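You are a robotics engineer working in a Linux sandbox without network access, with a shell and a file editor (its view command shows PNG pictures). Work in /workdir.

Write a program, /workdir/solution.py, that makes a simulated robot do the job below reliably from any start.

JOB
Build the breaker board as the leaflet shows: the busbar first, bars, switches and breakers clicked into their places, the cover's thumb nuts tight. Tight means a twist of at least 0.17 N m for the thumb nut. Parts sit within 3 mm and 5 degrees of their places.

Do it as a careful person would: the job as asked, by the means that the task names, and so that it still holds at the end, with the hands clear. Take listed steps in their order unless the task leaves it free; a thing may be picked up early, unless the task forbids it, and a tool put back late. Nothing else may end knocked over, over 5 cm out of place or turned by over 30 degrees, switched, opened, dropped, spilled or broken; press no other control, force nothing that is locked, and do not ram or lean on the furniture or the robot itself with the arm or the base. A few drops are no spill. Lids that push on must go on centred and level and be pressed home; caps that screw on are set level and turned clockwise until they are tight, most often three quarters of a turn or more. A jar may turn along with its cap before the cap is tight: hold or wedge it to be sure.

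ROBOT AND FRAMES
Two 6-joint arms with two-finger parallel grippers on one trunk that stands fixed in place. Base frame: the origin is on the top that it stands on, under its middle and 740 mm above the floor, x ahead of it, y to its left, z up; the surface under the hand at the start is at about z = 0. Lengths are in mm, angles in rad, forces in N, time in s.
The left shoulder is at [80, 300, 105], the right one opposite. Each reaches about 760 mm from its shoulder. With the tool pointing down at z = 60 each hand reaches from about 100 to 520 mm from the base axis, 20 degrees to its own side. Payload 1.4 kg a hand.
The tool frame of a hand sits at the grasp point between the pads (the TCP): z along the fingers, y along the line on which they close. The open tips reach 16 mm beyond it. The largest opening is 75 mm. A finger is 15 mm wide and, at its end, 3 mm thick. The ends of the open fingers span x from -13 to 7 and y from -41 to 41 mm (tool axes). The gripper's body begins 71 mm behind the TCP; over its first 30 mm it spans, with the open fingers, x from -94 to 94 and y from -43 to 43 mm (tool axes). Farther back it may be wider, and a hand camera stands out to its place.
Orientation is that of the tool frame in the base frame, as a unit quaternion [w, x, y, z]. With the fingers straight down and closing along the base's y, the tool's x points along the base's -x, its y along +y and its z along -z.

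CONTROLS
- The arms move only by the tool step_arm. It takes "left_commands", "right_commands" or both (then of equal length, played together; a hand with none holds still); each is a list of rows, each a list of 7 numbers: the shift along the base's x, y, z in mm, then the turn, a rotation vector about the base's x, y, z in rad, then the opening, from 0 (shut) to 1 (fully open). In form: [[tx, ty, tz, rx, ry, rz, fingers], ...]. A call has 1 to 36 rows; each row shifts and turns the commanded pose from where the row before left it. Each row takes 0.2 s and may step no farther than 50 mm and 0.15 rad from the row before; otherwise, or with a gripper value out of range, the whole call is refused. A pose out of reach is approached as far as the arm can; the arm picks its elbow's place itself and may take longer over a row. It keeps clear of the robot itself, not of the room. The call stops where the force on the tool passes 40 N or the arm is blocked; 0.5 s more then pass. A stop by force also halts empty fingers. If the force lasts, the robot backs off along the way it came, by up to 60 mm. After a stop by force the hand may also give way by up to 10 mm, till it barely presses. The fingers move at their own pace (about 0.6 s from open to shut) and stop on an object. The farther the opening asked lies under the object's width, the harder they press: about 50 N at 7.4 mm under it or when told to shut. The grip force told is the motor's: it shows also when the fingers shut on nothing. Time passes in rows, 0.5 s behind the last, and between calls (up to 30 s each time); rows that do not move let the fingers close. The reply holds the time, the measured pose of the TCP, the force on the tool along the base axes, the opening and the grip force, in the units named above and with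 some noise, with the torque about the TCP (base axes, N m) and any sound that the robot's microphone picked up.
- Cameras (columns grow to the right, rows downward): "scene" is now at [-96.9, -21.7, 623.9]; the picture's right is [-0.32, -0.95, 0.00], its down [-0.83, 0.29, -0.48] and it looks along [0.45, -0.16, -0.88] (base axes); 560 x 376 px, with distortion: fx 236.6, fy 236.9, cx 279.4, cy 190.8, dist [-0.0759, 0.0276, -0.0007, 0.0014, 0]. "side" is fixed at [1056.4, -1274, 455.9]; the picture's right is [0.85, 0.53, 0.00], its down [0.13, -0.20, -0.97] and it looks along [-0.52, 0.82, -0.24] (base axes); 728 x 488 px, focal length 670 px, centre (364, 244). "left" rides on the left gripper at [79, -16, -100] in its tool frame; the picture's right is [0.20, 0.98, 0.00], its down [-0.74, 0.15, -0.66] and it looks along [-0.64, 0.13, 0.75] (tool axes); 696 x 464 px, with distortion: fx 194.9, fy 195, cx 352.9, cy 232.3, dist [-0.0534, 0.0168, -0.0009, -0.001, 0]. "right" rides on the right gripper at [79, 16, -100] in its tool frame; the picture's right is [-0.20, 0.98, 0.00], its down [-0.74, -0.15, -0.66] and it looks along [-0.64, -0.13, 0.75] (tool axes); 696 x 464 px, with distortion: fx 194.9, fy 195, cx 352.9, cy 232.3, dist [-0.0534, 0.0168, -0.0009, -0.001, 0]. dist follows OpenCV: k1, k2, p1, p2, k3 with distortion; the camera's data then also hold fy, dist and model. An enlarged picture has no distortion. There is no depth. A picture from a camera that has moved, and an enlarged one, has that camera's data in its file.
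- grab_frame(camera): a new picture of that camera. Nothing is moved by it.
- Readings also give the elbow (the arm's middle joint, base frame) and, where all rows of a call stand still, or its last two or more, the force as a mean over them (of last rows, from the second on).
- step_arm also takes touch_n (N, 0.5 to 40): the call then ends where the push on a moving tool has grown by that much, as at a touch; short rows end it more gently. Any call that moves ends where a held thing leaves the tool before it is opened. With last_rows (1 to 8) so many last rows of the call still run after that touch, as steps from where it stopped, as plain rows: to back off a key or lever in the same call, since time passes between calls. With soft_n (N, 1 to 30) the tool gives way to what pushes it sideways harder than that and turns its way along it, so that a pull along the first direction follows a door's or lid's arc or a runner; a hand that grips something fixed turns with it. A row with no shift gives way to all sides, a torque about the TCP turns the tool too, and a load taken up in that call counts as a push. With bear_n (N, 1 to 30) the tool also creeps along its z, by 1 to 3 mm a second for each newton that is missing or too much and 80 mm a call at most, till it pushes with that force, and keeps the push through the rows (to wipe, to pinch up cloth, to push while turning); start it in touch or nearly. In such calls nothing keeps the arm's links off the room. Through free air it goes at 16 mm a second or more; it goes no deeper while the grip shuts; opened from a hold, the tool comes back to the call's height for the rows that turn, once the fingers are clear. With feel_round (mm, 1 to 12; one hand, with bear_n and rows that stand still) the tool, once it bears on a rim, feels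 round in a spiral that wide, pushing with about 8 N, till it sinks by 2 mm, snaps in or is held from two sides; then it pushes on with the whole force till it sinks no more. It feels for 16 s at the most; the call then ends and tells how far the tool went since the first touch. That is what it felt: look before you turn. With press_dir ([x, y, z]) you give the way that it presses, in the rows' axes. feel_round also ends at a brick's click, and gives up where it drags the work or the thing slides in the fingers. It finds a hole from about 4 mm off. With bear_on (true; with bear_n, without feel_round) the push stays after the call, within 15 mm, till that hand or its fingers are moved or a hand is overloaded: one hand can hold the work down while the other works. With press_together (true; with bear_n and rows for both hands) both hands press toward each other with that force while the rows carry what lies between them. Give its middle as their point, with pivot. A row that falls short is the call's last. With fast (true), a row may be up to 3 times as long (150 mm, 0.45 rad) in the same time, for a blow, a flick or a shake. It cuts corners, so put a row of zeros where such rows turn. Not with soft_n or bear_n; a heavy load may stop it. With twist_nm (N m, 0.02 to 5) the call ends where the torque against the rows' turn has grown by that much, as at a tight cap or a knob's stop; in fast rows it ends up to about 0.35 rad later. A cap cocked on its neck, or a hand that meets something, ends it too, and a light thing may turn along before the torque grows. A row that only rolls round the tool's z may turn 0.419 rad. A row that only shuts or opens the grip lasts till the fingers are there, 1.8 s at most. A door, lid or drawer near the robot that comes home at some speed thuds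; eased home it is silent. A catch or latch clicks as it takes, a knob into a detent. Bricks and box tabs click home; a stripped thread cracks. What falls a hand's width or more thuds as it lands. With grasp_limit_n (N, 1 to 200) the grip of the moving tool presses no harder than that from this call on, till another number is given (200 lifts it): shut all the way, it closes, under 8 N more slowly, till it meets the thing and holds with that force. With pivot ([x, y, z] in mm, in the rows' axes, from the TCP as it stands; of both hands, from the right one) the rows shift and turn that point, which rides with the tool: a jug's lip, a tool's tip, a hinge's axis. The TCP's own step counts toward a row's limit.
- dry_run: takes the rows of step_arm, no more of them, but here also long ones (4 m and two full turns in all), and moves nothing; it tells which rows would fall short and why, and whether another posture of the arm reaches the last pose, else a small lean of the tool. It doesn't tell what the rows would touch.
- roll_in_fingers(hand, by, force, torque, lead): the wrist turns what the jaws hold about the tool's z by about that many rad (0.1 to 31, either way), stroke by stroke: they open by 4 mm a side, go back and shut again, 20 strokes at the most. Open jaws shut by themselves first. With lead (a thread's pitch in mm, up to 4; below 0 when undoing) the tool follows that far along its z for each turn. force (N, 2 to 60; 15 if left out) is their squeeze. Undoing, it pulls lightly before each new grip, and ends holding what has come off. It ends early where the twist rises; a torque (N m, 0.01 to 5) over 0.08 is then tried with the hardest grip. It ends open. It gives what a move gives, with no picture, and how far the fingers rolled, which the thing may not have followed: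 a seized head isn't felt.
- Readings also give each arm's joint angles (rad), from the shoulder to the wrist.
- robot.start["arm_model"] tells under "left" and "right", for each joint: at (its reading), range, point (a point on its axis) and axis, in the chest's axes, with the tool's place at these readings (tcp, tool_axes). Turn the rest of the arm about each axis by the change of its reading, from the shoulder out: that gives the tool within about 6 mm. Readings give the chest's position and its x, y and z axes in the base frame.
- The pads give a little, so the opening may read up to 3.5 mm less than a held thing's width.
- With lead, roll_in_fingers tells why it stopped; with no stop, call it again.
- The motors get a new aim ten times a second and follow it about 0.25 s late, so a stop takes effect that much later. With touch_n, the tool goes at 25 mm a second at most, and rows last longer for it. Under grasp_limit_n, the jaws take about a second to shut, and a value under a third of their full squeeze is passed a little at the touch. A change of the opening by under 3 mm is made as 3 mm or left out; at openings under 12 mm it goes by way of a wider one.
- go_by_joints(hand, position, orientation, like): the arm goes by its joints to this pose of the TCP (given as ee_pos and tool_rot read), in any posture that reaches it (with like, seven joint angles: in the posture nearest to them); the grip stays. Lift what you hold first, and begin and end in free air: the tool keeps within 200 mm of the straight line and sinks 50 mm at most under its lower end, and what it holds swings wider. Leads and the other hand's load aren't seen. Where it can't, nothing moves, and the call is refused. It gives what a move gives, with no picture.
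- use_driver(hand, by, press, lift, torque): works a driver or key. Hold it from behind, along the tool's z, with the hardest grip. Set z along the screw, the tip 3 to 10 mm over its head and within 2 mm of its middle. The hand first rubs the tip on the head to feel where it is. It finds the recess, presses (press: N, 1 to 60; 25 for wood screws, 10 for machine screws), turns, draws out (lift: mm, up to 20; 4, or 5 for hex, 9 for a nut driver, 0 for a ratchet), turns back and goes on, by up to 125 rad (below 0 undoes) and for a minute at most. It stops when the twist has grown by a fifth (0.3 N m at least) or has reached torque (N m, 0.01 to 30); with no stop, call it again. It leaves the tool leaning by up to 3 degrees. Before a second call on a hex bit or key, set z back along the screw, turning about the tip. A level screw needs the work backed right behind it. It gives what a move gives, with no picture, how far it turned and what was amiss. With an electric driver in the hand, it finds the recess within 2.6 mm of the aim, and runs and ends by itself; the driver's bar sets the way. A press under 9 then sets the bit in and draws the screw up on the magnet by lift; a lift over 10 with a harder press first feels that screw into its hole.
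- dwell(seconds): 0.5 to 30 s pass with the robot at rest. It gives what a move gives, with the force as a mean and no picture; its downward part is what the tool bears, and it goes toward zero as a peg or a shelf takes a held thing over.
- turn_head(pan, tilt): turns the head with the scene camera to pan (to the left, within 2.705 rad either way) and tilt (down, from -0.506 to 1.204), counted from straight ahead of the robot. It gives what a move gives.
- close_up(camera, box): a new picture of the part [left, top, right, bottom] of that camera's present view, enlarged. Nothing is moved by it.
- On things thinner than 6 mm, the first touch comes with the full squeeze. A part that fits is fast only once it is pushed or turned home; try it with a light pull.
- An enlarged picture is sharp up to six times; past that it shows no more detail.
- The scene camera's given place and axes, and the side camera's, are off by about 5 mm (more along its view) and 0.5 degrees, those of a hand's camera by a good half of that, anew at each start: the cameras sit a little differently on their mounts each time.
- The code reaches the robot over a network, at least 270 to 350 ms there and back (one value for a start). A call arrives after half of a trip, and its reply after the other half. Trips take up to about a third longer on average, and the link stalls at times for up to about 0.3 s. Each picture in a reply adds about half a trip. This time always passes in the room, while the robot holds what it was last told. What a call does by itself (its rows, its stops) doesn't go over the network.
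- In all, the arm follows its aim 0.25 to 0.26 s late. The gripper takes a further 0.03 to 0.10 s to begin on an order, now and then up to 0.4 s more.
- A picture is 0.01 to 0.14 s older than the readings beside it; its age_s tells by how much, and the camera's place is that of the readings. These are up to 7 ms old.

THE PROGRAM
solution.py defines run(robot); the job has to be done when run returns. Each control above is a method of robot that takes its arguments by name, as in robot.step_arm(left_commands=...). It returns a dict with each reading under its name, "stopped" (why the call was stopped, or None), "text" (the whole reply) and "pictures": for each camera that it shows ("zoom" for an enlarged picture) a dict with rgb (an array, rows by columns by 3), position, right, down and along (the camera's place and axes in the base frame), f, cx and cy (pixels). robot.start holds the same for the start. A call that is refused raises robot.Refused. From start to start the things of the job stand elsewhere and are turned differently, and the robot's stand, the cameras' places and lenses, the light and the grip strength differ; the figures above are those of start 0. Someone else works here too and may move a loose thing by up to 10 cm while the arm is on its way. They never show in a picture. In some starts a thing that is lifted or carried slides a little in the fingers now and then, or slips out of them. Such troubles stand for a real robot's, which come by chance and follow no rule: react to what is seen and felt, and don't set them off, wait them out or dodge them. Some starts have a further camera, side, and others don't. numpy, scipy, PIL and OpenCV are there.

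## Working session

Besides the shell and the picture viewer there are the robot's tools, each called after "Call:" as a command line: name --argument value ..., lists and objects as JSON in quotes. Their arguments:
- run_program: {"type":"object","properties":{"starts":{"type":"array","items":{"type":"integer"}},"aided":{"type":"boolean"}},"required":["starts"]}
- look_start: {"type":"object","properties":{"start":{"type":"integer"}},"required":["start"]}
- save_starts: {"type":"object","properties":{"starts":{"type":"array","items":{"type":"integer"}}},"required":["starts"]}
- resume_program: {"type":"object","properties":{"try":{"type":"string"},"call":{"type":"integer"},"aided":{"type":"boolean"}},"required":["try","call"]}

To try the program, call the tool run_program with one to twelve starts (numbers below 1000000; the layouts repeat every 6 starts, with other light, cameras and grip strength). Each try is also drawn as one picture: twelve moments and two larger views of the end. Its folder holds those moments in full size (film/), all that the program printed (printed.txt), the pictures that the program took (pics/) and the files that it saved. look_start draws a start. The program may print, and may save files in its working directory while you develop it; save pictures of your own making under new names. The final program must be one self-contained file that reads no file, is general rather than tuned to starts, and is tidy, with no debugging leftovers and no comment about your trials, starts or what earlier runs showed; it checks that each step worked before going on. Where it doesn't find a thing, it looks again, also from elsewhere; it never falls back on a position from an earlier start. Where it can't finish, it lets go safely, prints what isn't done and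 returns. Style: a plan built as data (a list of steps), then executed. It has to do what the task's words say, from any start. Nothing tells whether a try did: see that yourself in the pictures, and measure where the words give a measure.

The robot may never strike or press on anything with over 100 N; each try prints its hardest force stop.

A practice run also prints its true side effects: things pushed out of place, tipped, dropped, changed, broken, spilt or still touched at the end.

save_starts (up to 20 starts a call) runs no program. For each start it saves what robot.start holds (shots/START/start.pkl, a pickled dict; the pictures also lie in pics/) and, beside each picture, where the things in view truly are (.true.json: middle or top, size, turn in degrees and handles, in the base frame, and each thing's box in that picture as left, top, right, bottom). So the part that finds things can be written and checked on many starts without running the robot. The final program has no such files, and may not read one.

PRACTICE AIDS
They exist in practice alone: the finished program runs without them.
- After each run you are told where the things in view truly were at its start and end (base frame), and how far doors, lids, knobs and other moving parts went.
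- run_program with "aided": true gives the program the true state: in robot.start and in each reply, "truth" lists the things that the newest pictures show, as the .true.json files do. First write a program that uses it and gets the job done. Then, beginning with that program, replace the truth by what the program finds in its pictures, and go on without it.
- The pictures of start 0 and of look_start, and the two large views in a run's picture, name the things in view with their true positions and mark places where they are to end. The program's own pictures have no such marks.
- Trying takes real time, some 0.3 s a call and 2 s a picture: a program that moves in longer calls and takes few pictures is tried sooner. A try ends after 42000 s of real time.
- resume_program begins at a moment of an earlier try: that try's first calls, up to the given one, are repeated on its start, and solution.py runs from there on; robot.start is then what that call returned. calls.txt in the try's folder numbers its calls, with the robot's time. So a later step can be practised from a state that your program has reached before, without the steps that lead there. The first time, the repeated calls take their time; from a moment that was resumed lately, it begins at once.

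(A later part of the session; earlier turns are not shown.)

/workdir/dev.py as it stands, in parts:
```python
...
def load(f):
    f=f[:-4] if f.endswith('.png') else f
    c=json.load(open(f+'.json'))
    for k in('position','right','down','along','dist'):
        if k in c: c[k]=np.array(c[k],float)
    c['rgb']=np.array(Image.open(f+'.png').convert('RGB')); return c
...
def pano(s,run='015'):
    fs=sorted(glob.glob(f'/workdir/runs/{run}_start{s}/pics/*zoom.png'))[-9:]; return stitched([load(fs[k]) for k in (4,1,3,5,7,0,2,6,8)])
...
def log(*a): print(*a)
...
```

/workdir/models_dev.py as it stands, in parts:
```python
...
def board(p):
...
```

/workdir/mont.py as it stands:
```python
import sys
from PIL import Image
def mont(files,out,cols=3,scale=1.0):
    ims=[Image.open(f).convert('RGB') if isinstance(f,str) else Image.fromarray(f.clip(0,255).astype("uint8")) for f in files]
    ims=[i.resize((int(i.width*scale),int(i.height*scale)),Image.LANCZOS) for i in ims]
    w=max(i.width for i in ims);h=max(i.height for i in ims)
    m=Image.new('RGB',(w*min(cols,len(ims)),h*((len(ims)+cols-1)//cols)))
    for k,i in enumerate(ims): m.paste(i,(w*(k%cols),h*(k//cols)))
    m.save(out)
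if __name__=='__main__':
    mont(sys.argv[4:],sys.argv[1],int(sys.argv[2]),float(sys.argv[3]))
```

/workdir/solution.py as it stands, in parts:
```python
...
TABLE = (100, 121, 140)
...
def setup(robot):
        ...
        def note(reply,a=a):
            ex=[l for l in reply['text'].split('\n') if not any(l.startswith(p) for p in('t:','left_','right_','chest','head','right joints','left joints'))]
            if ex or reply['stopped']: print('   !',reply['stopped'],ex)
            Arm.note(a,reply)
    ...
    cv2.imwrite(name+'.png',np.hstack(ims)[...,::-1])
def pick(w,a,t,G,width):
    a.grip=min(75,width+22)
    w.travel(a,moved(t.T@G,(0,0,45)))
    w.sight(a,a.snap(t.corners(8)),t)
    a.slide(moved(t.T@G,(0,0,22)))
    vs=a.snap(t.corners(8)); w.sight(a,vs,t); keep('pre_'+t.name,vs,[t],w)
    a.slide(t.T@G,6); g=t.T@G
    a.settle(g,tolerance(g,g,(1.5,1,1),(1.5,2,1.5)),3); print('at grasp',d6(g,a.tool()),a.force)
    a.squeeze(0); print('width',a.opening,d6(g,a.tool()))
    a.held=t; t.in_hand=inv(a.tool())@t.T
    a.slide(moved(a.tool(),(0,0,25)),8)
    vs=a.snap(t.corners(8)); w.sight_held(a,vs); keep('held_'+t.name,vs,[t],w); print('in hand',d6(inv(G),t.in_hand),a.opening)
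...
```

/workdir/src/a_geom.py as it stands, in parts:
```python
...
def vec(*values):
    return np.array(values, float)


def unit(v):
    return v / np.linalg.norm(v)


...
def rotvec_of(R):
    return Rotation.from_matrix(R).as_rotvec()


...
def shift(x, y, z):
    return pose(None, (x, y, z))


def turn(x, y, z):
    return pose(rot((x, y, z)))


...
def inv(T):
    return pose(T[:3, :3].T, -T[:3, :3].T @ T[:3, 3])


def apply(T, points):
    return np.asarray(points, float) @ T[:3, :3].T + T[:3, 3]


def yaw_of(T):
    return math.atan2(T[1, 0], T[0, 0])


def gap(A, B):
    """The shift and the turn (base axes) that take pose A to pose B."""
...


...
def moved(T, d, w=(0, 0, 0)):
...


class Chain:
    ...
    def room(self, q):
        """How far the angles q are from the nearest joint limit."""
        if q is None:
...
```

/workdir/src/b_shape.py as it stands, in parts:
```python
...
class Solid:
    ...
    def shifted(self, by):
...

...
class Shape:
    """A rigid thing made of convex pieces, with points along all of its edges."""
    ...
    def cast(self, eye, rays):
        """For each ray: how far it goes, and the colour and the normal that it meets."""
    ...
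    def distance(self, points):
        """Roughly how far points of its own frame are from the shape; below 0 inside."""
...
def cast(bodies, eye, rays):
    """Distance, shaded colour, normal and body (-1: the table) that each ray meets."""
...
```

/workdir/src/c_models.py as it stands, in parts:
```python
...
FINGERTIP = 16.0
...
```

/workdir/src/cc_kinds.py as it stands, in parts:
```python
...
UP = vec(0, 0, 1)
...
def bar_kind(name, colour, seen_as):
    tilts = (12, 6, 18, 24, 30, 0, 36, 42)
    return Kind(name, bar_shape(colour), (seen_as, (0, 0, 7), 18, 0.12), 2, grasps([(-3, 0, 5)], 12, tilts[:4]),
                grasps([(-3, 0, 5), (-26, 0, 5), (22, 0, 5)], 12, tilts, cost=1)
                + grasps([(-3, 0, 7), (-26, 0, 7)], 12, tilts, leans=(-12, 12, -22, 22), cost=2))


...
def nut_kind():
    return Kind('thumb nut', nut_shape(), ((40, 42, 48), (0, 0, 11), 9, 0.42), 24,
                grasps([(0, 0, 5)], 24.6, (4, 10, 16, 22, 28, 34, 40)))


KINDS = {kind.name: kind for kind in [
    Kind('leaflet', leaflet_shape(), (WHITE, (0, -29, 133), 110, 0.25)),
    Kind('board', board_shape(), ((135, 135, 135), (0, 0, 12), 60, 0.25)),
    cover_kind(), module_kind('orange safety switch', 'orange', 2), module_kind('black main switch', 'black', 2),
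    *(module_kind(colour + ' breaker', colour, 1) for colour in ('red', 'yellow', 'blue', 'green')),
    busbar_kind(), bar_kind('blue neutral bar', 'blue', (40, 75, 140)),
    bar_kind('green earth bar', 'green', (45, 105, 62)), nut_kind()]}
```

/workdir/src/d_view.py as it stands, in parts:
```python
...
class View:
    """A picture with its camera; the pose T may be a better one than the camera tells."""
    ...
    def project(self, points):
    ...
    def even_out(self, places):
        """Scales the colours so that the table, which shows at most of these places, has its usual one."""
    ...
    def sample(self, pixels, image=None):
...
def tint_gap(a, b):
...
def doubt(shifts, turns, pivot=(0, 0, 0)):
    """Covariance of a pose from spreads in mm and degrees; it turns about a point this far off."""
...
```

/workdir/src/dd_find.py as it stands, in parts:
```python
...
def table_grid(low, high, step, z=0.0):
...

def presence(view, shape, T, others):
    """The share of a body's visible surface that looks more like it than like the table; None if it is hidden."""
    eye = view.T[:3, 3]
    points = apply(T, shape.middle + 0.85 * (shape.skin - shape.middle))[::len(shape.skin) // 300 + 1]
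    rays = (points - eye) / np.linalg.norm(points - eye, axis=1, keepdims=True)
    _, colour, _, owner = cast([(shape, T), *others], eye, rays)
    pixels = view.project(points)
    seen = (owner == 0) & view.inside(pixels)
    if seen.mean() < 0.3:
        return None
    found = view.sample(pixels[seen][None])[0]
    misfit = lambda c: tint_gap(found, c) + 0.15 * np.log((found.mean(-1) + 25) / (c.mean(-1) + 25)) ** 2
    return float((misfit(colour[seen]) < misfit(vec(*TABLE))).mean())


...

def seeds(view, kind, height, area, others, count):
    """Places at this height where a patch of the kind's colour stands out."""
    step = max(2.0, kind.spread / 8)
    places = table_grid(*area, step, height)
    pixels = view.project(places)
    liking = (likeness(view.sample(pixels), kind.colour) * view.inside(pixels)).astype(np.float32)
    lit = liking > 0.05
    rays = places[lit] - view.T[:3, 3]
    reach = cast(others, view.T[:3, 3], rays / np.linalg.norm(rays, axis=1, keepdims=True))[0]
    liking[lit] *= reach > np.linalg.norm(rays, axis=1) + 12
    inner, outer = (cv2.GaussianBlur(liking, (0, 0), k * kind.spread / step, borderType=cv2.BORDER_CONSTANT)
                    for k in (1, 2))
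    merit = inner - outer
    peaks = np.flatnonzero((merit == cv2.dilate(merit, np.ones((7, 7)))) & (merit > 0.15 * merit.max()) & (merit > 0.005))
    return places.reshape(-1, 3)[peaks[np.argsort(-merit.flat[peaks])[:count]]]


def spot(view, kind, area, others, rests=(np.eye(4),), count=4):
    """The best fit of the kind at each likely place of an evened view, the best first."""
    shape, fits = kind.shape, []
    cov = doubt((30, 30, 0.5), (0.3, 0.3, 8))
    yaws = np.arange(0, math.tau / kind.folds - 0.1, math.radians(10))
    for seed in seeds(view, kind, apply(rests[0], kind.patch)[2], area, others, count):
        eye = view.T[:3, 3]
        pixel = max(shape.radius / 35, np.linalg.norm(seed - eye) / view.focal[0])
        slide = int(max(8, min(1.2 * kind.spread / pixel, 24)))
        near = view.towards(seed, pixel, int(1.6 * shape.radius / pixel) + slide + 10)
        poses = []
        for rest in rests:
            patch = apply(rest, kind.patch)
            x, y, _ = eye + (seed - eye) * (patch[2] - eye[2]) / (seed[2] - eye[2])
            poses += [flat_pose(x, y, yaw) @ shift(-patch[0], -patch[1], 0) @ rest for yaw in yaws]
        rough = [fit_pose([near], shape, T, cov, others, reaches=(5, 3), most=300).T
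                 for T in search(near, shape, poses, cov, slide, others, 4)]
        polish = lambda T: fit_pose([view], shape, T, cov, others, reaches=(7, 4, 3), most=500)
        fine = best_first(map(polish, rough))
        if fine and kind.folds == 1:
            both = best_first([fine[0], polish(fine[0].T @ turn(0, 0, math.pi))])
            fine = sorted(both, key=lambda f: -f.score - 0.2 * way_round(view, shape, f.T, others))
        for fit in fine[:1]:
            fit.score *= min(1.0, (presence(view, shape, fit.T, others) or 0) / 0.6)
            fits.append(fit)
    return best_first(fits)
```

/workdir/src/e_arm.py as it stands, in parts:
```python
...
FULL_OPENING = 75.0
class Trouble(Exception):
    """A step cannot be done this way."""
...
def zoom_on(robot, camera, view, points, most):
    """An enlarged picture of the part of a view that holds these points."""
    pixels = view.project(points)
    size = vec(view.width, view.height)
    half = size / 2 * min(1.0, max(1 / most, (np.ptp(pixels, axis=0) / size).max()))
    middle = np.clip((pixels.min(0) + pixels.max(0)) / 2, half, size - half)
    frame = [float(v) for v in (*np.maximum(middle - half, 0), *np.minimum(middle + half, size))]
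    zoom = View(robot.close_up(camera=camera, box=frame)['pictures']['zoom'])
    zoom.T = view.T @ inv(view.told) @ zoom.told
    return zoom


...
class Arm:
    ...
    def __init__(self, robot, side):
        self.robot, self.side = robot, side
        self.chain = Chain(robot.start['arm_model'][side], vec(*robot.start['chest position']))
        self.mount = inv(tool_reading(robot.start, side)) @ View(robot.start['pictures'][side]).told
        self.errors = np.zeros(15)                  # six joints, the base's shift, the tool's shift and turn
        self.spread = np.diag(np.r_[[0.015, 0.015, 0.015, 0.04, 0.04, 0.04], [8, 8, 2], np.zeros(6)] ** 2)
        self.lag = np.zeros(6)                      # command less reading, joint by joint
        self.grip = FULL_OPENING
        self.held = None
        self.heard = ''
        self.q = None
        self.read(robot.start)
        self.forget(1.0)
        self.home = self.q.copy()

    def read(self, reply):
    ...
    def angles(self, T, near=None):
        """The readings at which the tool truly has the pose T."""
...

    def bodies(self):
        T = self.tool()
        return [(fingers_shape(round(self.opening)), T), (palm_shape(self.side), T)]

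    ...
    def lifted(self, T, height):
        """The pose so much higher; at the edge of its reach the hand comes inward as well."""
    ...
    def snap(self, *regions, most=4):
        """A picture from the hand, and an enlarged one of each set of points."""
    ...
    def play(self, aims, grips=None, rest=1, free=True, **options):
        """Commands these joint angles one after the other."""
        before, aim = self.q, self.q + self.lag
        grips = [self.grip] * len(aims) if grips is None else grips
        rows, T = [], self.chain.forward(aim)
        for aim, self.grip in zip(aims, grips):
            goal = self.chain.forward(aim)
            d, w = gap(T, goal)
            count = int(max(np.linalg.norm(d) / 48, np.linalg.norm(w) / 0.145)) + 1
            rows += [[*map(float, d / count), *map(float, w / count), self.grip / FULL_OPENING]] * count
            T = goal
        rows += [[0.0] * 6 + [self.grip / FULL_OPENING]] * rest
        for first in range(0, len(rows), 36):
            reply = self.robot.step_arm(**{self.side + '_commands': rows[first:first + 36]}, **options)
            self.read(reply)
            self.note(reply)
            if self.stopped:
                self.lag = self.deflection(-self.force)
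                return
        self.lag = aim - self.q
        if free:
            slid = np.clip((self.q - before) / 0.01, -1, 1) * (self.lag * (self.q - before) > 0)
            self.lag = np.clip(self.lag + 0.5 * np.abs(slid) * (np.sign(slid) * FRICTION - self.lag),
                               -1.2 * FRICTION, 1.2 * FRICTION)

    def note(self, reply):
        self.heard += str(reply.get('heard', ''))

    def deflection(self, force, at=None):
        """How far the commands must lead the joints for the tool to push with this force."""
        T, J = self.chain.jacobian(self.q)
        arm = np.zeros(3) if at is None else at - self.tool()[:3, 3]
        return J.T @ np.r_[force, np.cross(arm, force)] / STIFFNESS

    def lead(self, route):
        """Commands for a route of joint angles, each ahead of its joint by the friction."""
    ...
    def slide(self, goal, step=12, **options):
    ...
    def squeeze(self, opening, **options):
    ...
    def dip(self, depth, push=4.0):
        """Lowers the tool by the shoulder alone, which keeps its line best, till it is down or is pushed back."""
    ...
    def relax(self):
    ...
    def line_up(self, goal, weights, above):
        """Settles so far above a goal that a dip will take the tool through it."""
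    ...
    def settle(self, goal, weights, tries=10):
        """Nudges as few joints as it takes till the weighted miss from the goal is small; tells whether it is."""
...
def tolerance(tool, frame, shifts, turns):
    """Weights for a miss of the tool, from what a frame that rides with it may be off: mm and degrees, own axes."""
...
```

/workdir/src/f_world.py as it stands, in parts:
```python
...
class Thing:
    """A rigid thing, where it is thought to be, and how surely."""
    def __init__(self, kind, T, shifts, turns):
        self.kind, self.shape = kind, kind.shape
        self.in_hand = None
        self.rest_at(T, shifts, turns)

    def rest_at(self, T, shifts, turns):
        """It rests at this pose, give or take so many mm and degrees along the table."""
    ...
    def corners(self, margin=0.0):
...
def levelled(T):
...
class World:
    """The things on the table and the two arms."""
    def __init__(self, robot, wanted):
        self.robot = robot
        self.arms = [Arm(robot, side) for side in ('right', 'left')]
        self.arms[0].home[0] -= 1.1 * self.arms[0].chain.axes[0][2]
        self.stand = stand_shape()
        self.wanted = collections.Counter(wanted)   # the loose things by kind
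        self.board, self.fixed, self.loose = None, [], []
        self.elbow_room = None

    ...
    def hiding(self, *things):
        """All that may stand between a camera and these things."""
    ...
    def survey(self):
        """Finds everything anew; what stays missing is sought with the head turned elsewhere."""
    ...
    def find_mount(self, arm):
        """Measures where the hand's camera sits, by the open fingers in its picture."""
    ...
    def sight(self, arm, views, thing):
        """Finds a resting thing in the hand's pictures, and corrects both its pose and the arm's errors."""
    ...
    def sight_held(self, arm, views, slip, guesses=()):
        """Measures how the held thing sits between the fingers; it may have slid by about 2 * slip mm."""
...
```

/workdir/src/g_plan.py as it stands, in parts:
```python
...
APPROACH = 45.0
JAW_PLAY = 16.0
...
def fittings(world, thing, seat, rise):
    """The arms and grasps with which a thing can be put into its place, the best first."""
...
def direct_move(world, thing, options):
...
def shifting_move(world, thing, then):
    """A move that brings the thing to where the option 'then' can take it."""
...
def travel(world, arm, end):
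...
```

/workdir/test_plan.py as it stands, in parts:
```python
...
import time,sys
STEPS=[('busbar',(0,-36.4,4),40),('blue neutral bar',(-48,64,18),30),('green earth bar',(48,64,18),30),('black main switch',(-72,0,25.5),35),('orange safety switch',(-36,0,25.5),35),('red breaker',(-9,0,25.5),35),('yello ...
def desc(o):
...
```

View /workdir/pics/t.png

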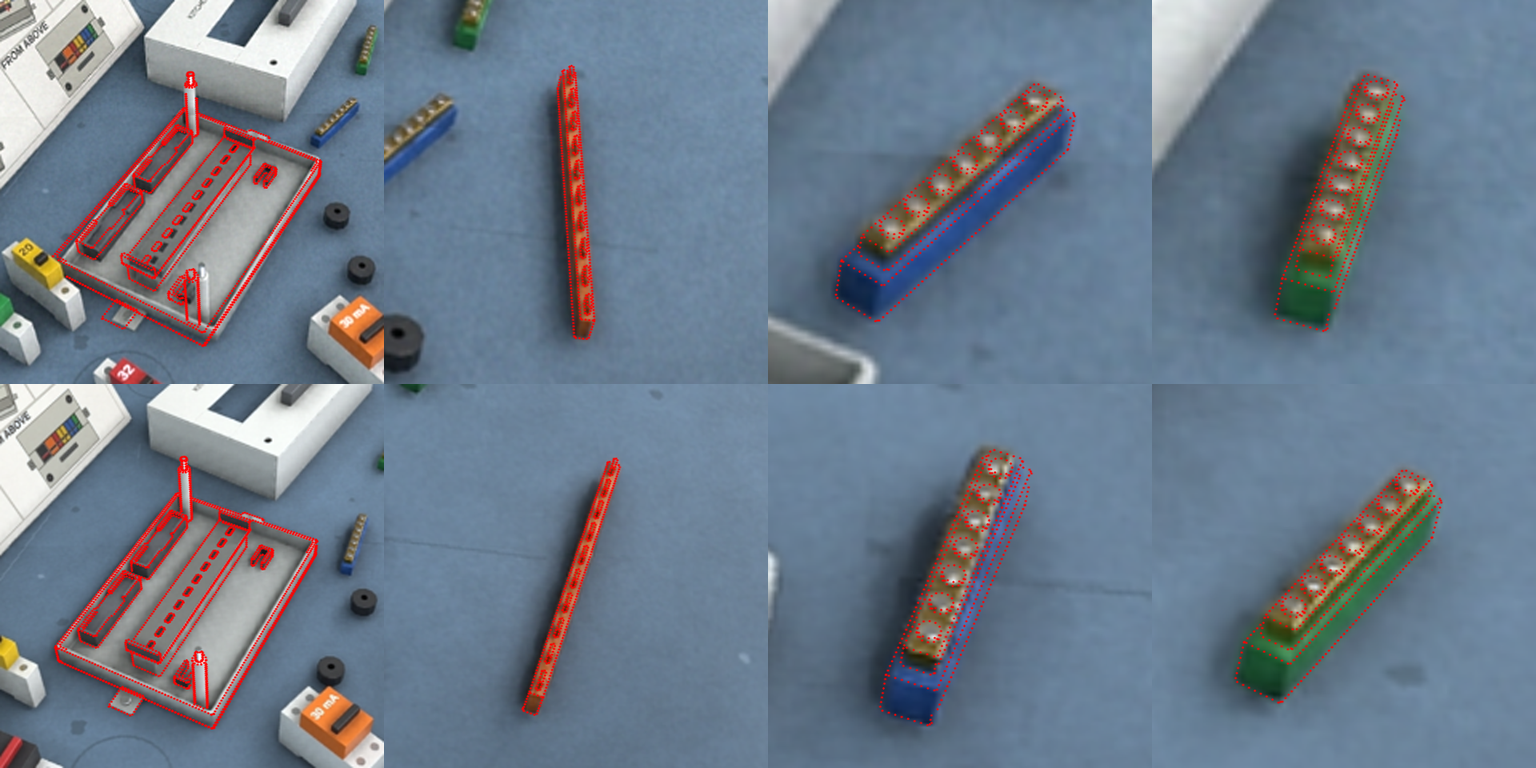

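```bash
cd /workdir && python3 - <<'E'
p='src/dd_find.py'; s=open(p).read()
a=s.index('def presence'); b=s.index('def seeds')
s=s[:a]+'''def rays_over(view, shape, T):
    """Rays spread evenly over the part of a view where a body may show, and the colours found there."""
    eye, middle = view.T[:3, 3], apply(T, shape.middle)
    right = unit(np.cross(middle - eye, view.T[:3, 1]))
    across = np.array([right, unit(np.cross(middle - eye, right))]) * shape.radius
    points = middle + table_grid((-1, -1), (1, 1), 0.025).reshape(-1, 3)[:, :2] @ across
    pixels = view.project(points)
    rays = (points - eye) / np.linalg.norm(points - eye, axis=1, keepdims=True)
    inside = view.inside(pixels)
    return rays[inside], view.sample(pixels[None])[0][inside]


def presence(view, shape, T, others):
    """The share of a body's visible surface that looks more like it than like the table."""
    rays, found = rays_over(view, shape, T)
    _, colour, _, owner = cast([(shape, T), *others], view.T[:3, 3], rays)
    misfit = lambda c: tint_gap(found, c) + 0.15 * np.log((found.mean(-1) + 25) / (c.mean(-1) + 25)) ** 2
    return float(((misfit(colour) < misfit(vec(*TABLE))) & (owner == 0)).sum() / ((owner == 0).sum() + 5))


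def way_round(view, shape, T, others):
    """Near 1 if a nearly symmetric body looks as it should at the pose T, near -1 if it is turned half round."""
    rays, found = rays_over(view, shape, T)
    this, other = (cast([(shape, P), *others], view.T[:3, 3], rays) for P in (T, T @ turn(0, 0, math.pi)))
    seen = (this[3] == 0) | (other[3] == 0)
    if seen.sum() < 50:
        return 0.0
    this, other, found = (np.log(colours[seen] + 25) for colours in (this[1], other[1], found))
    found -= (this + other) / 2
    found -= np.median(found, axis=0)
    return float(2 * (found * (this - other)).sum() / (((this - other) ** 2).sum() + 1))


'''+s[b:]
s=s.replace('''        for fit in fine[:1]:
            fit.score *= min(1.0, (presence(view, shape, fit.T, others) or 0) / 0.6)
''','''        for fit in fine[:1]:
            fit = polish(polish(fit.T).T)
            fit.score *= min(1.0, presence(view, shape, fit.T, others) / 0.6)
''')
open(p,'w').write(s)
E
cat > t.py <<'E'
exec(open('dev.py').read())
for s in range(12,18):
    F=pickle.load(open(f'found{s}.pkl','rb')); v=pano(s); v.even_out(TABLE_SAMPLES)
    print(s,F[1][1][:2,3],round(np.degrees(yaw_of(F[1][1])),1),[(n[:5],round(presence(v,KINDS[n].shape,T,[(KINDS[m].shape,S) for m,S in F if S is not T]),2)) for n,T in F])
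E
python3 test_find.py 12 13 14 & python3 test_find.py 15 16 17; wait; python3 t.py
```

```text
15 24 leaflet:0.48 0.06 | board:0.52 0.13 | cover:0.55 0.26 | orange :0.58 0.33 | black m:0.65 0.24 | red bre:0.60 0.09 | yellow :0.59 0.52 | blue br:0.65 0.56 0.08 | green b:0.66 0.02 | busbar:0.43 | blue ne:0.35 0.00 | green e:0.28 0.01 | thumb n:0.60 0.60 0.21 | 
16 27 leaflet:0.50 0.34 | board:0.54 0.13 | cover:0.61 0.39 | orange :0.68 0.33 | black m:0.71 0.33 | red bre:0.64 0.11 | yellow :0.62 0.59 | blue br:0.69 0.65 0.09 | green b:0.68 0.05 | busbar:0.55 | blue ne:0.26 0.00 | green e:0.45 0.00 | thumb n:0.62 0.52 0.30 | 
17 25 leaflet:0.51 0.14 | board:0.54 0.09 | cover:0.75 0.13 | orange :0.76 0.38 | black m:0.74 0.28 | red bre:0.61 0.09 | yellow :0.71 0.60 | blue br:0.69 0.69 0.05 | green b:0.71 0.04 | busbar:0.36 | blue ne:0.25 0.00 | green e:0.37 0.00 | thumb n:0.66 0.66 0.33 | 
12 26 leaflet:0.56 0.13 | board:0.56 0.13 | cover:0.75 0.43 | orange :0.78 0.36 | black m:0.78 0.31 | red bre:0.72 0.11 | yellow :0.72 0.66 | blue br:0.72 0.70 0.09 | green b:0.72 0.01 | busbar:0.37 | blue ne:0.33 0.00 | green e:0.21 0.00 | thumb n:0.64 0.62 0.32 | 
13 26 leaflet:0.63 0.08 | board:0.60 0.11 | cover:0.78 0.78 | orange :0.79 0.38 | black m:0.80 0.29 | red bre:0.65 0.11 | yellow :0.71 0.68 | blue br:0.75 0.72 | green b:0.67 0.03 | busbar:0.40 | blue ne:0.18 0.03 | green e:0.27 0.01 | thumb n:0.68 0.62 0.22 | 
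14 26 leaflet:0.59 0.07 | board:0.62 0.13 | cover:0.81 0.46 | orange :0.79 0.40 | black m:0.79 0.30 | red bre:0.70 0.13 | yellow :0.73 0.58 | blue br:0.72 0.72 | green b:0.75 0.03 | busbar:0.41 | blue ne:0.13 0.00 | green e:0.41 0.01 | thumb n:0.67 0.64 0.22 | 
12 [ 397.59 -152.36] -45.0 [('leafl', 0.95), ('board', 0.95), ('cover', 0.97), ('orang', 0.93), ('black', 0.91), ('red b', 0.9), ('yello', 0.96), ('yello', 0.83), ('blue ', 0.68), ('blue ', 0.76), ('green', 0.79), ('busba', 0.73), ('blue ', 0.6), ('green', 0.43), ('thumb', 0.83), ('thumb', 0.86)]
13 [ 377.53 -188.01] -45.1 [('leafl', 0.97), ('board', 0.97), ('cover', 0.98), ('orang', 0.94), ('black', 0.9), ('red b', 0.85), ('yello', 0.97), ('yello', 0.96), ('blue ', 0.82), ('blue ', 0.87), ('green', 0.89), ('busba', 0.86), ('blue ', 0.45), ('green', 0.6), ('thumb', 0.91), ('thumb', 0.88)]
14 [ 414.87 -145.97] -44.0 [('leafl', 0.96), ('board', 0.95), ('cover', 0.98), ('orang', 0.93), ('black', 0.9), ('red b', 0.83), ('yello', 0.94), ('yello', 0.93), ('blue ', 0.8), ('blue ', 0.79), ('green', 0.87), ('busba', 0.83), ('blue ', 0.44), ('green', 0.76), ('thumb', 0.84), ('thumb', 0.91)]
15 [ 405.14 -159.11] -44.7 [('leafl', 0.95), ('board', 0.93), ('cover', 0.95), ('orang', 0.86), ('black', 0.86), ('red b', 0.78), ('yello', 0.92), ('yello', 0.88), ('blue ', 0.82), ('blue ', 0.74), ('green', 0.77), ('busba', 0.78), ('blue ', 0.65), ('green', 0.74), ('thumb', 0.81), ('thumb', 0.84)]
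16 [ 402.39 -147.94] -44.7 [('leafl', 0.97), ('board', 0.94), ('cover', 0.96), ('orang', 0.91), ('black', 0.82), ('red b', 0.79), ('yello', 0.86), ('yello', 0.91), ('blue ', 0.81), ('blue ', 0.75), ('green', 0.85), ('busba', 0.85), ('blue ', 0.53), ('green', 0.78), ('thumb', 0.83), ('thumb', 0.88)]
17 [ 406.37 -163.58] -45.4 [('leafl', 0.9), ('board', 0.92), ('cover', 0.88), ('orang', 0.82), ('black', 0.86), ('red b', 0.75), ('yello', 0.93), ('yello', 0.9), ('blue ', 0.6), ('blue ', 0.8), ('green', 0.85), ('busba', 0.72), ('blue ', 0.53), ('green', 0.75), ('thumb', 0.84), ('thumb', 0.85)]
```

```bash
cd /workdir && sed -i "s/(seen_as, (0, 0, 7), 18, 0.12)/(seen_as, (0, 0, 7), 18, 0.08)/" src/cc_kinds.py && sed -i "s|fit.T, others) / 0.6)|fit.T, others) / 0.55)|" src/dd_find.py
cat > src/h_hand.py <<'E'


# ---------------------------------------------------------------- taking things and putting them down

def park(world, arm):
    if np.abs(arm.q - arm.home).max() > 0.1:
        travel(world, arm, arm.home)


def go(world, arm, tool):
    """Brings one hand to a pose, with the other one out of its way."""
    for other in world.arms:
        if other is not arm:
            park(world, other)
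    travel(world, arm, arm.angles(tool))


def sight_neighbours(world, arm, view, point, *leave_out):
    for other in world.loose:
        if other not in leave_out and other.shape.distance(apply(inv(other.T), [point]))[0] < 70:
            world.sight(arm, [view], other)


def inspect(world, arm, thing):
    views = arm.snap(thing.corners(10))
    if not world.sight(arm, views, thing):
        raise Trouble(f'the {thing.kind.name} is not where it was')
    return views


def check_hold(arm):
    if arm.opening < arm.width_held - 3:
        arm.held = None
        raise Trouble('a part has slipped out of the fingers')


def pick(world, thing, option):
    arm, grasp = option.arm, option.grasp
    thing.T = option.start
    tool = lambda back: thing.T @ grasp.T @ shift(0, 0, -back)
    arm.grip = min(FULL_OPENING, grasp.width + JAW_PLAY)
    go(world, arm, tool(APPROACH))
    views = inspect(world, arm, thing)
    if thing.kind.folds == 1 and way_round(views[-1], thing.shape, thing.T, world.hiding(thing)) < -0.15:
        thing.T = thing.T @ turn(0, 0, math.pi)
        raise Trouble(f'the {thing.kind.name} stands the other way round')
    sight_neighbours(world, arm, views[0], apply(tool(0), (0, 0, FINGERTIP)), thing)
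    arm.slide(tool(22))
    inspect(world, arm, thing)
    arm.slide(tool(0), 6)
    arm.settle(tool(0), tolerance(tool(0), tool(0), (1.5, 1, 1), (1.5, 2, 1.5)), 3)
    log('  at grasp', d6(tool(0), arm.tool()), arm.force)  #DBG
    arm.squeeze(0)
    if not -3.5 < arm.opening - grasp.width < 3:
        raise Trouble(f'the fingers missed the {thing.kind.name}')
    arm.hold(thing)
    arm.slide(arm.lifted(arm.tool(), 25), 8)
    aligned = thing.T @ turn(grasp.lean, 0, 0)
    if not world.sight_held(arm, arm.snap(thing.corners(8)), 1.5, [aligned] if grasp.lean else ()):
        raise Trouble(f'the {thing.kind.name} does not sit well in the fingers')
    log('  in hand', d6(inv(grasp.T), thing.in_hand), arm.opening)  #DBG


def let_go(arm, play):
    """Opens the fingers by so much and draws them off the thing."""
    arm.relax()
    arm.held = None
    arm.squeeze(arm.opening + play)
    back = arm.tool() @ shift(0, 0, -25)
    arm.slide(back if arm.room(back, arm.q) > 0.01 else arm.lifted(arm.tool(), 25), 8)


def put_down(world, arm, place):
    thing = arm.held
    tool = lambda height: moved(place, height * UP) @ inv(thing.in_hand)
    go(world, arm, arm.lifted(tool(0), 22))
    views = arm.snap(thing.corners(8))
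    world.sight_held(arm, views, 1.5)
    sight_neighbours(world, arm, views[0], place[:3, 3], thing)
    arm.slide(tool(4), 6)
    arm.dip(7, 2.5)
    log('  put down', d6(place, thing.T), arm.force)  #DBG
    thing.rest_at(levelled(thing.T), 3, 2)
    let_go(arm, JAW_PLAY)
    inspect(world, arm, thing)
    thing.rest_at(levelled(thing.T), 4, 1.5)


# ---------------------------------------------------------------- putting parts into their places

TRIAL_OFFSETS = [(0, 0), (0, 0), (0, 0.8), (0, -0.8), (0.8, 0), (-0.8, 0)]


def look(world, arm, slip=0.4):
    """Measures the board and the held part in the same pictures."""
    views = arm.snap(arm.held.corners(14))
    if not world.sight(arm, views, world.board):
        raise Trouble('the board is not seen from the hand')
    if not (world.sight_held(arm, views, slip) or world.sight_held(arm, views, 4)):
        raise Trouble('the part is not seen in the fingers')


def height_over(seat, thing):
    return (thing.T[:3, 3] - seat[:3, 3]) @ seat[:3, 2]


def pass_gate(world, arm, seat, gate, bottom):
    """Lowers the held part from just above a tight spot, at the height 'gate' over its seat, to 'bottom'."""
    thing = arm.held
    turns = (1.2, min(1.5, 50 / thing.shape.high[0]), min(0.5, 30 / thing.shape.high[0]))
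    for offset in TRIAL_OFFSETS:
        entry = seat @ shift(*offset, gate)
        for again in (True, False):
            tool = entry @ inv(thing.in_hand)
            lined = arm.line_up(tool, tolerance(tool, entry, (0.4, 0.4, 9), turns), 4)
            log('  lined', lined, d6(seat, thing.T))  #DBG
            if again:
                look(world, arm)
        arm.dip(height_over(seat, thing) - bottom)
        look(world, arm)
        log('  dipped', d6(seat, thing.T), arm.force)  #DBG
        if height_over(seat, thing) < gate - 1.5:
            return
        arm.slide(moved(arm.tool(), 5 * UP))
        look(world, arm)
    raise Trouble(f'the {thing.kind.name} does not go in')


def press(arm, most):
    """Pushes the held part down harder and harder; tells whether it clicked."""
    for force in range(10, most + 1, 5):
        if 'snap' in arm.heard or arm.stopped:
            break
        arm.press(force)
        log('  press', force, arm.force, arm.torque)  #DBG
    return 'snap' in arm.heard


def lay(world, arm, seat):
    press(arm, 45)


def click(world, arm, seat):
    if not press(arm, 55):
        raise Trouble(f'the {arm.held.kind.name} does not click')


def rest(world, arm, seat):
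    press(arm, 15)


def screw(world, arm, seat):
    raise NotImplementedError


def install(world, arm, step, seat):
    thing = arm.held
    over = lambda aside, height: seat @ shift(aside, 0, height) @ inv(thing.in_hand)
    go(world, arm, over(2 * step.aside, step.rise))
    look(world, arm, 1.5)
    arm.slide(over(step.aside, step.gates[0] + 7), 6)
    look(world, arm)
    arm.heard = ''
    for gate, bottom in zip(step.gates, [g + 3 for g in step.gates[1:]] + [-2]):
        pass_gate(world, arm, seat @ shift(step.aside / 15, 0, 0), gate, bottom)
    step.fasten(world, arm, seat)
    thing.T, thing.cov = seat, doubt(1.5, 2)
    let_go(arm, 7)


def check_seat(world, arm, thing, seat):
    views = arm.snap(thing.corners(14))
    if not (world.sight(arm, views, world.board) and world.sight(arm, views, thing)):
        raise Trouble(f'the {thing.kind.name} is not seen in its place')
    d, w = gap(seat, thing.T)
    log('  seated', thing.kind.name, d6(seat, thing.T))  #DBG
    if np.linalg.norm(d) > 3 or np.linalg.norm(w) > math.radians(5):
        raise Trouble(f'the {thing.kind.name} does not sit in its place')
E
cat > src/i_job.py <<'E'


# ---------------------------------------------------------------- the job

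Step = collections.namedtuple('Step', 'part place rise aside gates fasten')

# place: on the board. rise, aside: where the part comes from. gates: heights over the place where it gets tight.
PLAN = [
    Step('busbar', (0, -36.4, 4), 40, 0, (10,), lay),
    Step('blue neutral bar', (-48, 64, 18), 30, 0, (4,), click),
    Step('green earth bar', (48, 64, 18), 30, 0, (4,), click),
    Step('black main switch', (-72, 0, 25.5), 32, 5, (4.7,), click),
    Step('orange safety switch', (-36, 0, 25.5), 32, 6, (4.7,), click),
    Step('red breaker', (-9, 0, 25.5), 32, 6, (4.7,), click),
    Step('yellow breaker', (9, 0, 25.5), 32, 6, (4.7,), click),
    Step('yellow breaker', (27, 0, 25.5), 32, 6, (4.7,), click),
    Step('blue breaker', (45, 0, 25.5), 32, 6, (4.7,), click),
    Step('blue breaker', (63, 0, 25.5), 32, 6, (4.7,), click),
    Step('green breaker', (81, 0, 25.5), 32, 4, (16.2, 4.7), click),
    Step('cover', (0, 0, 12.2), 100, 0, (18.5, 13.4, 9.8), rest),
    Step('thumb nut', (-102, -62, 76.2), 30, 0, (10.4,), screw),
    Step('thumb nut', (102, 62, 76.2), 30, 0, (10.4,), screw),
]
ATTEMPTS = 8


def choose(world, step):
    """The part to take next and its move: into its place if that goes well, else to a handier spot."""
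    things = [t for t in world.loose if t.kind.name == step.part]
    if not things:
        raise Trouble(f'no {step.part} is in sight')
    options = fittings(world, things[0], world.board.T @ shift(*step.place), step.rise)
    if not options:
        raise Trouble(f'the place of the {step.part} cannot be reached')
    moves = [(direct_move(world, t, options), t, True) for t in things]
    moves = [m for m in moves if m[0]]
    if not any(move.cost < options[0].cost + 5 or thing.shifted for move, thing, _ in moves):
        shifts = [(shifting_move(world, t, options[0]), t, False) for t in things]
        moves += [(move._replace(cost=move.cost + 2), thing, False) for move, thing, _ in shifts if move]
    if not moves:
        raise Trouble(f'the {step.part} cannot be grasped')
    return min(moves, key=lambda m: m[0].cost)


def carry_out(world, step):
    for _ in range(4):
        move, thing, direct = choose(world, step)
        log('MOVE', step.part, thing.T[:2, 3], describe(move), 'direct' if direct else move.end[:2, 3])  #DBG
        pick(world, thing, move)
        if direct:
            install(world, move.arm, step, move.end)
            check_seat(world, move.arm, thing, move.end)
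            world.build_in(thing, step.place, thing.kind.name.endswith(('switch', 'breaker')))
            return
        thing.shifted = True
        put_down(world, move.arm, move.end)
    raise Trouble(f'the {step.part} cannot be brought within reach')


def recover(world):
    raise SystemExit


def execute(world, plan):
    for done, step in enumerate(plan):
        for _ in range(ATTEMPTS):
            try:
                checkpoint(step)  #DBG
                carry_out(world, step)
                break
            except Trouble as trouble:
                log('TROUBLE', trouble)  #DBG
                recover(world)
        else:
            return plan[done:]
    return []


def prepare(world):
    for arm in world.arms:
        world.find_mount(arm)
    right = world.arms[0]
    right.play(right.lead(np.linspace(right.q, right.home, 12)[1:]))
    world.survey()


def run(robot):
    world = World(robot, [step.part for step in PLAN])
    prepare(world)
    execute(world, PLAN)
E
cat > exp/harness.py <<'E'


# ================================================================ dev harness
import pickle, copy, glob, traceback, time, os
np.set_printoptions(precision=1, suppress=True, linewidth=200)
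SPY = None
def d6(A, B):
    D = inv(A) @ B; return np.r_[D[:3, 3], np.degrees(rotvec_of(D[:3, :3]))].round(1)
def log(*a):
    print(f'[{SPY.n}]', *a, file=SPY.file, flush=True)
    if a[0] in ('TROUBLE',): print(f'[{SPY.n}]', *a)
def describe(o):
    G = o.grasp.T; return f'{o.arm.side} cost {o.cost:.1f} tip {apply(G,(0,0,16)).round()} tilt {np.degrees(np.arccos(-G[2,2])):.0f} lean {np.degrees(o.grasp.lean):.0f} w {o.grasp.width:.0f}'
def checkpoint(step): log('STEP', PLAN.index(step), step.part, f't={SPY.t:.0f}')
class Spy:
    def __init__(s, robot):
        s.r = robot; s.start = robot.start; s.Refused = robot.Refused; s.n = 0; s.w = None; s.states = {}; s.calls = []; s.matches = []; s.merged = []; s.t = 0; s.pics = 0; s.picof = {}
        s.file = open('log.txt', 'w')
    def state(s):
        w = s.w; things = w.fixed + w.loose
        return copy.deepcopy(dict(arms=[{a: b for a, b in x.__dict__.items() if a not in ('robot', 'chain', 'held')} | {'heldi': things.index(x.held) if x.held in things else None} for x in w.arms],
            things=[{a: b for a, b in t.__dict__.items() if a not in ('kind', 'shape')} | {'name': t.kind.name, 'fixed': t in w.fixed} for t in things], merged=s.merged,
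            rest={a: b for a, b in w.__dict__.items() if a not in ('robot', 'arms', 'stand', 'board', 'fixed', 'loose', 'elbow_room')}))
    def restore(s, saved, n):
        st = copy.deepcopy(saved['states'][n]); w = s.w; s.n = n; w.elbow_room = saved['elbow_room']; w.__dict__.update(st['rest']); things = []
        for d in st['things']:
            t = Thing(KINDS[d.pop('name')], d['T'], 1, 1); (w.fixed if d.pop('fixed') else w.loose).append(t); t.__dict__.update(d); things.append(t)
        w.board = next((t for t in w.fixed if t.kind.name == 'board'), None); s.merged = st['merged']
        if s.merged: w.board.shape = Shape(w.board.shape.solids + [x.shifted(p) for name, p in s.merged for x in KINDS[name].shape.solids], 3.0)
        for a, d in zip(w.arms, st['arms']):
            i = d.pop('heldi'); a.__dict__.update(d); a.held = None if i is None else things[i]
    def __getattr__(s, name):
        def f(**k):
            if s.w: s.states[s.n] = s.state()
            try: r = getattr(s.r, name)(**k)
            except s.r.Refused as e:
                log('REFUSED', name, e); raise
            s.n += 1; s.t = r.get('t', s.t)
            for p in r.get('pictures', {}).values(): s.pics += 1; p['tag'] = s.pics
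            s.calls.append((s.n, name, k, {a: b for a, b in r.items() if a != 'pictures'}))
            if r.get('stopped') or r.get('heard') or name in ('roll_in_fingers',):
                log('   !', name, r.get('stopped'), [l for l in r['text'].split('\n') if not l.startswith(('t:', 'left_', 'right_', 'chest', 'head', 'right joints', 'left joints', 'truth'))])
            return r
        return f
    def save(s):
        s.states[s.n] = s.state()
        pickle.dump(dict(states=s.states, calls=s.calls, matches=s.matches, elbow_room=s.w.elbow_room, start={k: v for k, v in s.start.items()}, pics=s.pics), open('dump.pkl', 'wb'))
_build_in, _match, _view_init = World.build_in, World.match, View.__init__
def build_in(w, thing, place, merge):
    if merge: SPY.merged.append((thing.kind.name, place))
    _build_in(w, thing, place, merge)
def match(w, views, thing, cov, *a, **k):
    prior = thing.T; fit = _match(w, views, thing, cov, *a, **k)
    SPY.matches.append(dict(n=SPY.n, name=thing.kind.name, views=[(v.tag, v.T) for v in views], prior=prior, cov=cov, fit=fit and (fit.T, fit.score), merged=list(SPY.merged),
        others=[(t.kind.name, t.T) for t in w.fixed + w.loose if t is not thing], arms=[(x.side, x.opening, x.tool()) for x in w.arms]))
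    return fit
def view_init(v, picture, T=None): _view_init(v, picture, T); v.tag = picture.get('tag')
World.build_in, World.match, View.__init__ = build_in, match, view_init
RESUME = None
def main(world):
    if not RESUME: prepare(world)
    left = execute(world, PLAN[len(PLAN) - sum(world.wanted.values()):])
    print('left', [s.part for s in left])
def run(robot):
    global SPY
    SPY = Spy(robot); t0 = time.time(); c0 = time.process_time()
    if RESUME:
        saved = pickle.load(open(glob.glob(f'/workdir/runs/{RESUME[0]}*/dump.pkl')[0], 'rb')); SPY.start = saved['start']
    SPY.w = w = World(SPY, [step.part for step in PLAN])
    if RESUME: SPY.restore(saved, RESUME[1])
    try: main(w)
    except SystemExit: pass
    except Exception: traceback.print_exc(); traceback.print_exc(file=SPY.file)
    SPY.save(); print(f'calls {SPY.n} pics {SPY.pics} sim {SPY.t:.0f}s real {time.time()-t0:.0f}s cpu {time.process_time()-c0:.0f}s built {len(PLAN)-sum(w.wanted.values())}')
E
cat > mk <<'E'
#!/bin/bash
# ./mk [extra files]: dev build.  ./mk final: tidy build
cd /workdir; S="src/a_geom.py src/b_shape.py src/c_models.py src/cc_kinds.py src/d_view.py src/dd_find.py src/e_arm.py src/f_world.py src/g_plan.py src/h_hand.py src/i_job.py"
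if [ "$1" = final ]; then cat $S | grep -v '#DBG' > solution.py; else cat $S exp/harness.py "$@" > solution.py; fi
python3 -m py_compile solution.py
E
python3 - <<'E'
p='/workdir/src/e_arm.py'; s=open(p).read()
s=s.replace('''    def bodies(self):
        T = self.tool()''','''    def hold(self, thing):
        self.held, self.width_held = thing, self.opening
        thing.in_hand = inv(self.tool()) @ thing.T

    def bodies(self):
        T = self.tool()''')
s=s.replace('''        self.held = None
        self.heard''','''        self.held, self.width_held = None, 0.0
        self.heard''')
s=s.replace('''            self.note(reply)
            if self.stopped:
                self.lag = self.deflection(-self.force)
                return
''','''            self.heard += str(reply.get('heard', ''))
            if self.stopped:
                self.lag = self.deflection(-self.force)
            if self.held and self.opening < self.width_held - 3:
                self.held = None
                raise Trouble('a part has slipped out of the fingers')
            if self.stopped:
                return
''')
s=s.replace('''    def note(self, reply):
        self.heard += str(reply.get('heard', ''))

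''','')
open(p,'w').write(s)
p='/workdir/src/h_hand.py'; s=open(p).read()
a=s.index('def check_hold'); b=s.index('def pick(')
open(p,'w').write(s[:a]+s[b:])
p='/workdir/src/f_world.py'; s=open(p).read()
s=s.replace("        self.in_hand = None\n","        self.in_hand, self.shifted = None, False\n")
open(p,'w').write(s)
E
grep -n "home\|park\|1\.1" exp/e8.py exp/e9.py 2>/dev/null | head; ls exp; ./mk; git add -A >/dev/null; git commit -qm "handling and job, first version"; cat .gitignore
```

```text
base0.py
base1.py
e1.py
e2.py
e3.py
e4.py
e5.py
e6.py
e7.py
e8.py
harness.py
s1.py
runs
shots
pics
start0
__pycache__
*.pklbash: git: command not found
bash: git: command not found
```

Call:
run_program --starts '[18]'

```text
start 18: the program ran to its end; ended at 120 s after 72 calls; force stops 1, the hardest at 42 N; side effects: none; picture: runs/017_start18/film.png
truly, at the start (base frame, mm): comb busbar middle [437.0, -408.0, 10.0], turned -21.0 degrees; breaker board cover middle [661.0, -305.0, 41.0], turned -43.0 degrees; blue neutral bar middle [491.0, -336.0, 10.0], turned -57.0 degrees; green earth bar middle [594.0, -419.0, 10.0], turned -34.0 degrees; black main switch middle [326.0, 147.0, 37.0], turned -11.0 degrees; orange safety switch middle [213.0, -238.0, 37.0], turned -66.0 degrees; red breaker middle [219.0, -54.0, 37.0], turned -54.0 degrees; yellow breaker middle [360.0, 1.0, 37.0], turned -58.0 degrees; yellow breaker middle [123.0, 44.0, 37.0], turned -71.0 degrees; blue breaker middle [126.0, -107.0, 37.0], turned -72.0 degrees; blue breaker middle [220.0, 194.0, 37.0], turned -43.0 degrees; green breaker middle [335.0, 50.0, 37.0], turned -49.0 degrees; thumb nut middle [300.0, -280.0, 9.0], turned -62.0 degrees; thumb nut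 middle [367.0, -284.0, 9.0], turned -48.0 degrees; torch middle [297.0, 410.0, 22.0], turned -25.0 degrees; leaflet middle [639.0, 34.0, 133.0], turned -44.0 degrees
truly, at the end (base frame, mm): comb busbar middle [459.0, -159.0, 17.0], turned -38.0 degrees; breaker board cover middle [661.0, -305.0, 41.0], turned -43.0 degrees; blue neutral bar middle [491.0, -336.0, 10.0], turned -57.0 degrees; green earth bar middle [594.0, -419.0, 10.0], turned -34.0 degrees; black main switch middle [326.0, 147.0, 37.0], turned -11.0 degrees; orange safety switch middle [213.0, -238.0, 37.0], turned -66.0 degrees; red breaker middle [219.0, -54.0, 37.0], turned -54.0 degrees; yellow breaker middle [360.0, 1.0, 37.0], turned -58.0 degrees; yellow breaker middle [123.0, 44.0, 37.0], turned -71.0 degrees; blue breaker middle [126.0, -107.0, 37.0], turned -72.0 degrees; blue breaker middle [220.0, 194.0, 37.0], turned -43.0 degrees; green breaker middle [335.0, 50.0, 37.0], turned -49.0 degrees; thumb nut middle [300.0, -280.0, 9.0], turned -62.0 degrees; thumb nut middle [367.0, -284.0, 9.0], turned -48.0 degrees; torch middle [297.0, 410.0, 22.0], turned -25.0 degrees; leaflet middle [639.0, 34.0, 133.0], turned -44.0 degrees
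[72] TROUBLE the busbar is not seen in its place
calls 72 pics 30 sim 118s real 122s cpu 35s built 0
```

```bash
cd /workdir && cut -c1-220 runs/017*/log.txt
```

```text
[2] mount right 0.58 [  82.1   16.2 -101.9]
[4] mount left 0.68 [ 75.3 -17.  -97.3]
[16] find leaflet [0.57, 0.09]
[16] find board [0.57, 0.14, 0.1, 0.06]
[16] find cover [(0.75, [665.0, -314.0], -43), (0.42, [520.0, 73.0], 136), (0.08, [57.0, -494.0], 29)]
[16] find orange safety switch [(0.74, [217.0, -247.0], -66), (0.33, [370.0, -13.0], -58), (0.33, [370.0, -13.0], -58)]
[16] find black main switch [(0.79, [331.0, 141.0], -11), (0.31, [229.0, -69.0], 126), (0.15, [642.0, -96.0], 170)]
[16] find red breaker [(0.72, [223.0, -61.0], -54), (0.1, [651.0, -89.0], -128)]
[16] find yellow breaker [(0.66, [365.0, -6.0], -58), (0.64, [126.0, 38.0], -71)]
[16] find yellow breaker [(0.64, [126.0, 38.0], -71)]
[16] find blue breaker [(0.72, [129.0, -114.0], -72), (0.7, [224.0, 189.0], -43), (0.09, [452.0, -313.0], -147)]
[16] find blue breaker [(0.7, [224.0, 189.0], -43), (0.09, [452.0, -313.0], -147)]
[16] find green breaker [(0.73, [340.0, 43.0], -49), (0.05, [539.0, -390.0], -128)]
[16] find busbar [(0.41, [442.0, -418.0], 159)]
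[16] find blue neutral bar [(0.33, [497.0, -345.0], 123), (0.0, [736.0, -195.0], 50), (0.0, [738.0, -351.0], 43)]
[16] find green earth bar [(0.22, [600.0, -429.0], 145), (0.01, [674.0, -132.0], 136), (0.0, [738.0, -351.0], 45)]
[16] find thumb nut [(0.66, [370.0, -292.0], 1), (0.65, [303.0, -288.0], 3), (0.3, [706.0, 325.0], 1)]
[16] find thumb nut [(0.65, [303.0, -288.0], 3), (0.3, [782.0, -348.0], 13), (0.3, [706.0, 325.0], 1)]
[16] STEP 0 busbar t=7
[16] MOVE busbar [ 442.3 -418.2] right cost 0.0 tip [-3.  0.  4.] tilt 10 lean 0 w 7 direct
[16]    travel right [ 430. -413.   64.] height 0 spare 1 margins [22 22]
[19]    match busbar [(0.49, 605)] [-25.9   9.3  -1.4  -2.2   1.1  -2.1]
[22]    match busbar [(0.33, 915)] [ 0.5 -1.7 -1.1 -3.4 -0.9  0.2]
[24]   at grasp [-0.4 -0.1  0.3  0.1 -0.1 -0.1] [-1.1 -0.5  0.4]
[28]    match busbar [(0.3, 523)] [ 0.9 -0.9 -0.  -0.4 -0.8 -0.2]
[28]   in hand [ 0.3 -0.3  0.2 -0.4 -0.7 -0.2] 6.2
[28]    travel right [ 384. -184.   64.] height 70 spare 1.0 margins [22. 16.]
[31]    match board [(0.71, 1144)] [ 7.2  3.5  1.9  1.5  3.9 -1.1]
[31]    match busbar [(0.26, 515)] [ 1.8  0.1 -1.6  0.6 -1.   0.4]
[34]    match board [(0.69, 1081)] [ 1.2  0.3 -0.5  0.2  0.3 -0.3]
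[34]    match busbar [(0.28, 516)] [ 0.1  0.1 -0.2  0.2  0.1  0.1]
[44]   lined True [ 0.7  1.2 14.3  0.1 -0.1  0.1]
[46]    match board [(0.7, 1061)] [-0.5  0.1  0.3  0.1  0.2  0. ]
[46]    match busbar [(0.27, 518)] [ 0.1 -0.  -0.   0.1 -0.  -0.1]
[56]   lined False [ 0.8  1.3 14.4  0.4  0.4  0.1]
[59]    match board [(0.69, 1001)] [-0.1 -0.  -0.6  0.   0.4 -0.1]
[59]    match busbar [(0.28, 493)] [ 0.2 -0.7 -0.4 -2.3 -2.2  0.1]
[59]   dipped [ 0.4 -0.6  6.3 -3.3 -1.8  0.4] [-2.6  0.   4.6]
[60]   press 10 [-0.4  0.6  3.7] [-0.2 -0.2  0. ]
[61]   press 15 [0.2 1.  8.8] [-0.  -0.1  0. ]
[62]   press 20 [ 1.   0.8 17.6] [-0.  -0.1  0. ]
[63]   press 25 [ 0.8  0.2 22.8] [-0.  -0.1 -0. ]
[64]   press 30 [ 0.7  0.6 27. ] [ 0.1 -0.   0. ]
[65]   press 35 [ 1.   0.1 29.8] [ 0.  -0.1  0.1]
[66]   press 40 [ 0.6  0.7 36.7] [ 0.1 -0.1  0. ]
[67]    ! step_arm stopped in row 3 (right hand): the force on the tool passed its limit at 42 N (the readings are from after the stop); the commanded pose is now the measured one ['stops so far: 1, the hardest at 42 N',
[67]   press 45 [ 0.6  1.7 39.9] [0. 0. 0.]
[72]    match board [(0.59, 1140)] [-3.3  3.8  2.2  0.9  1.1  0.4]
[72]    match busbar [(0.01, 764)] [-0.  -0.7  0.1  0.3  0.2  0.6]
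[72] TROUBLE the busbar is not seen in its place
```

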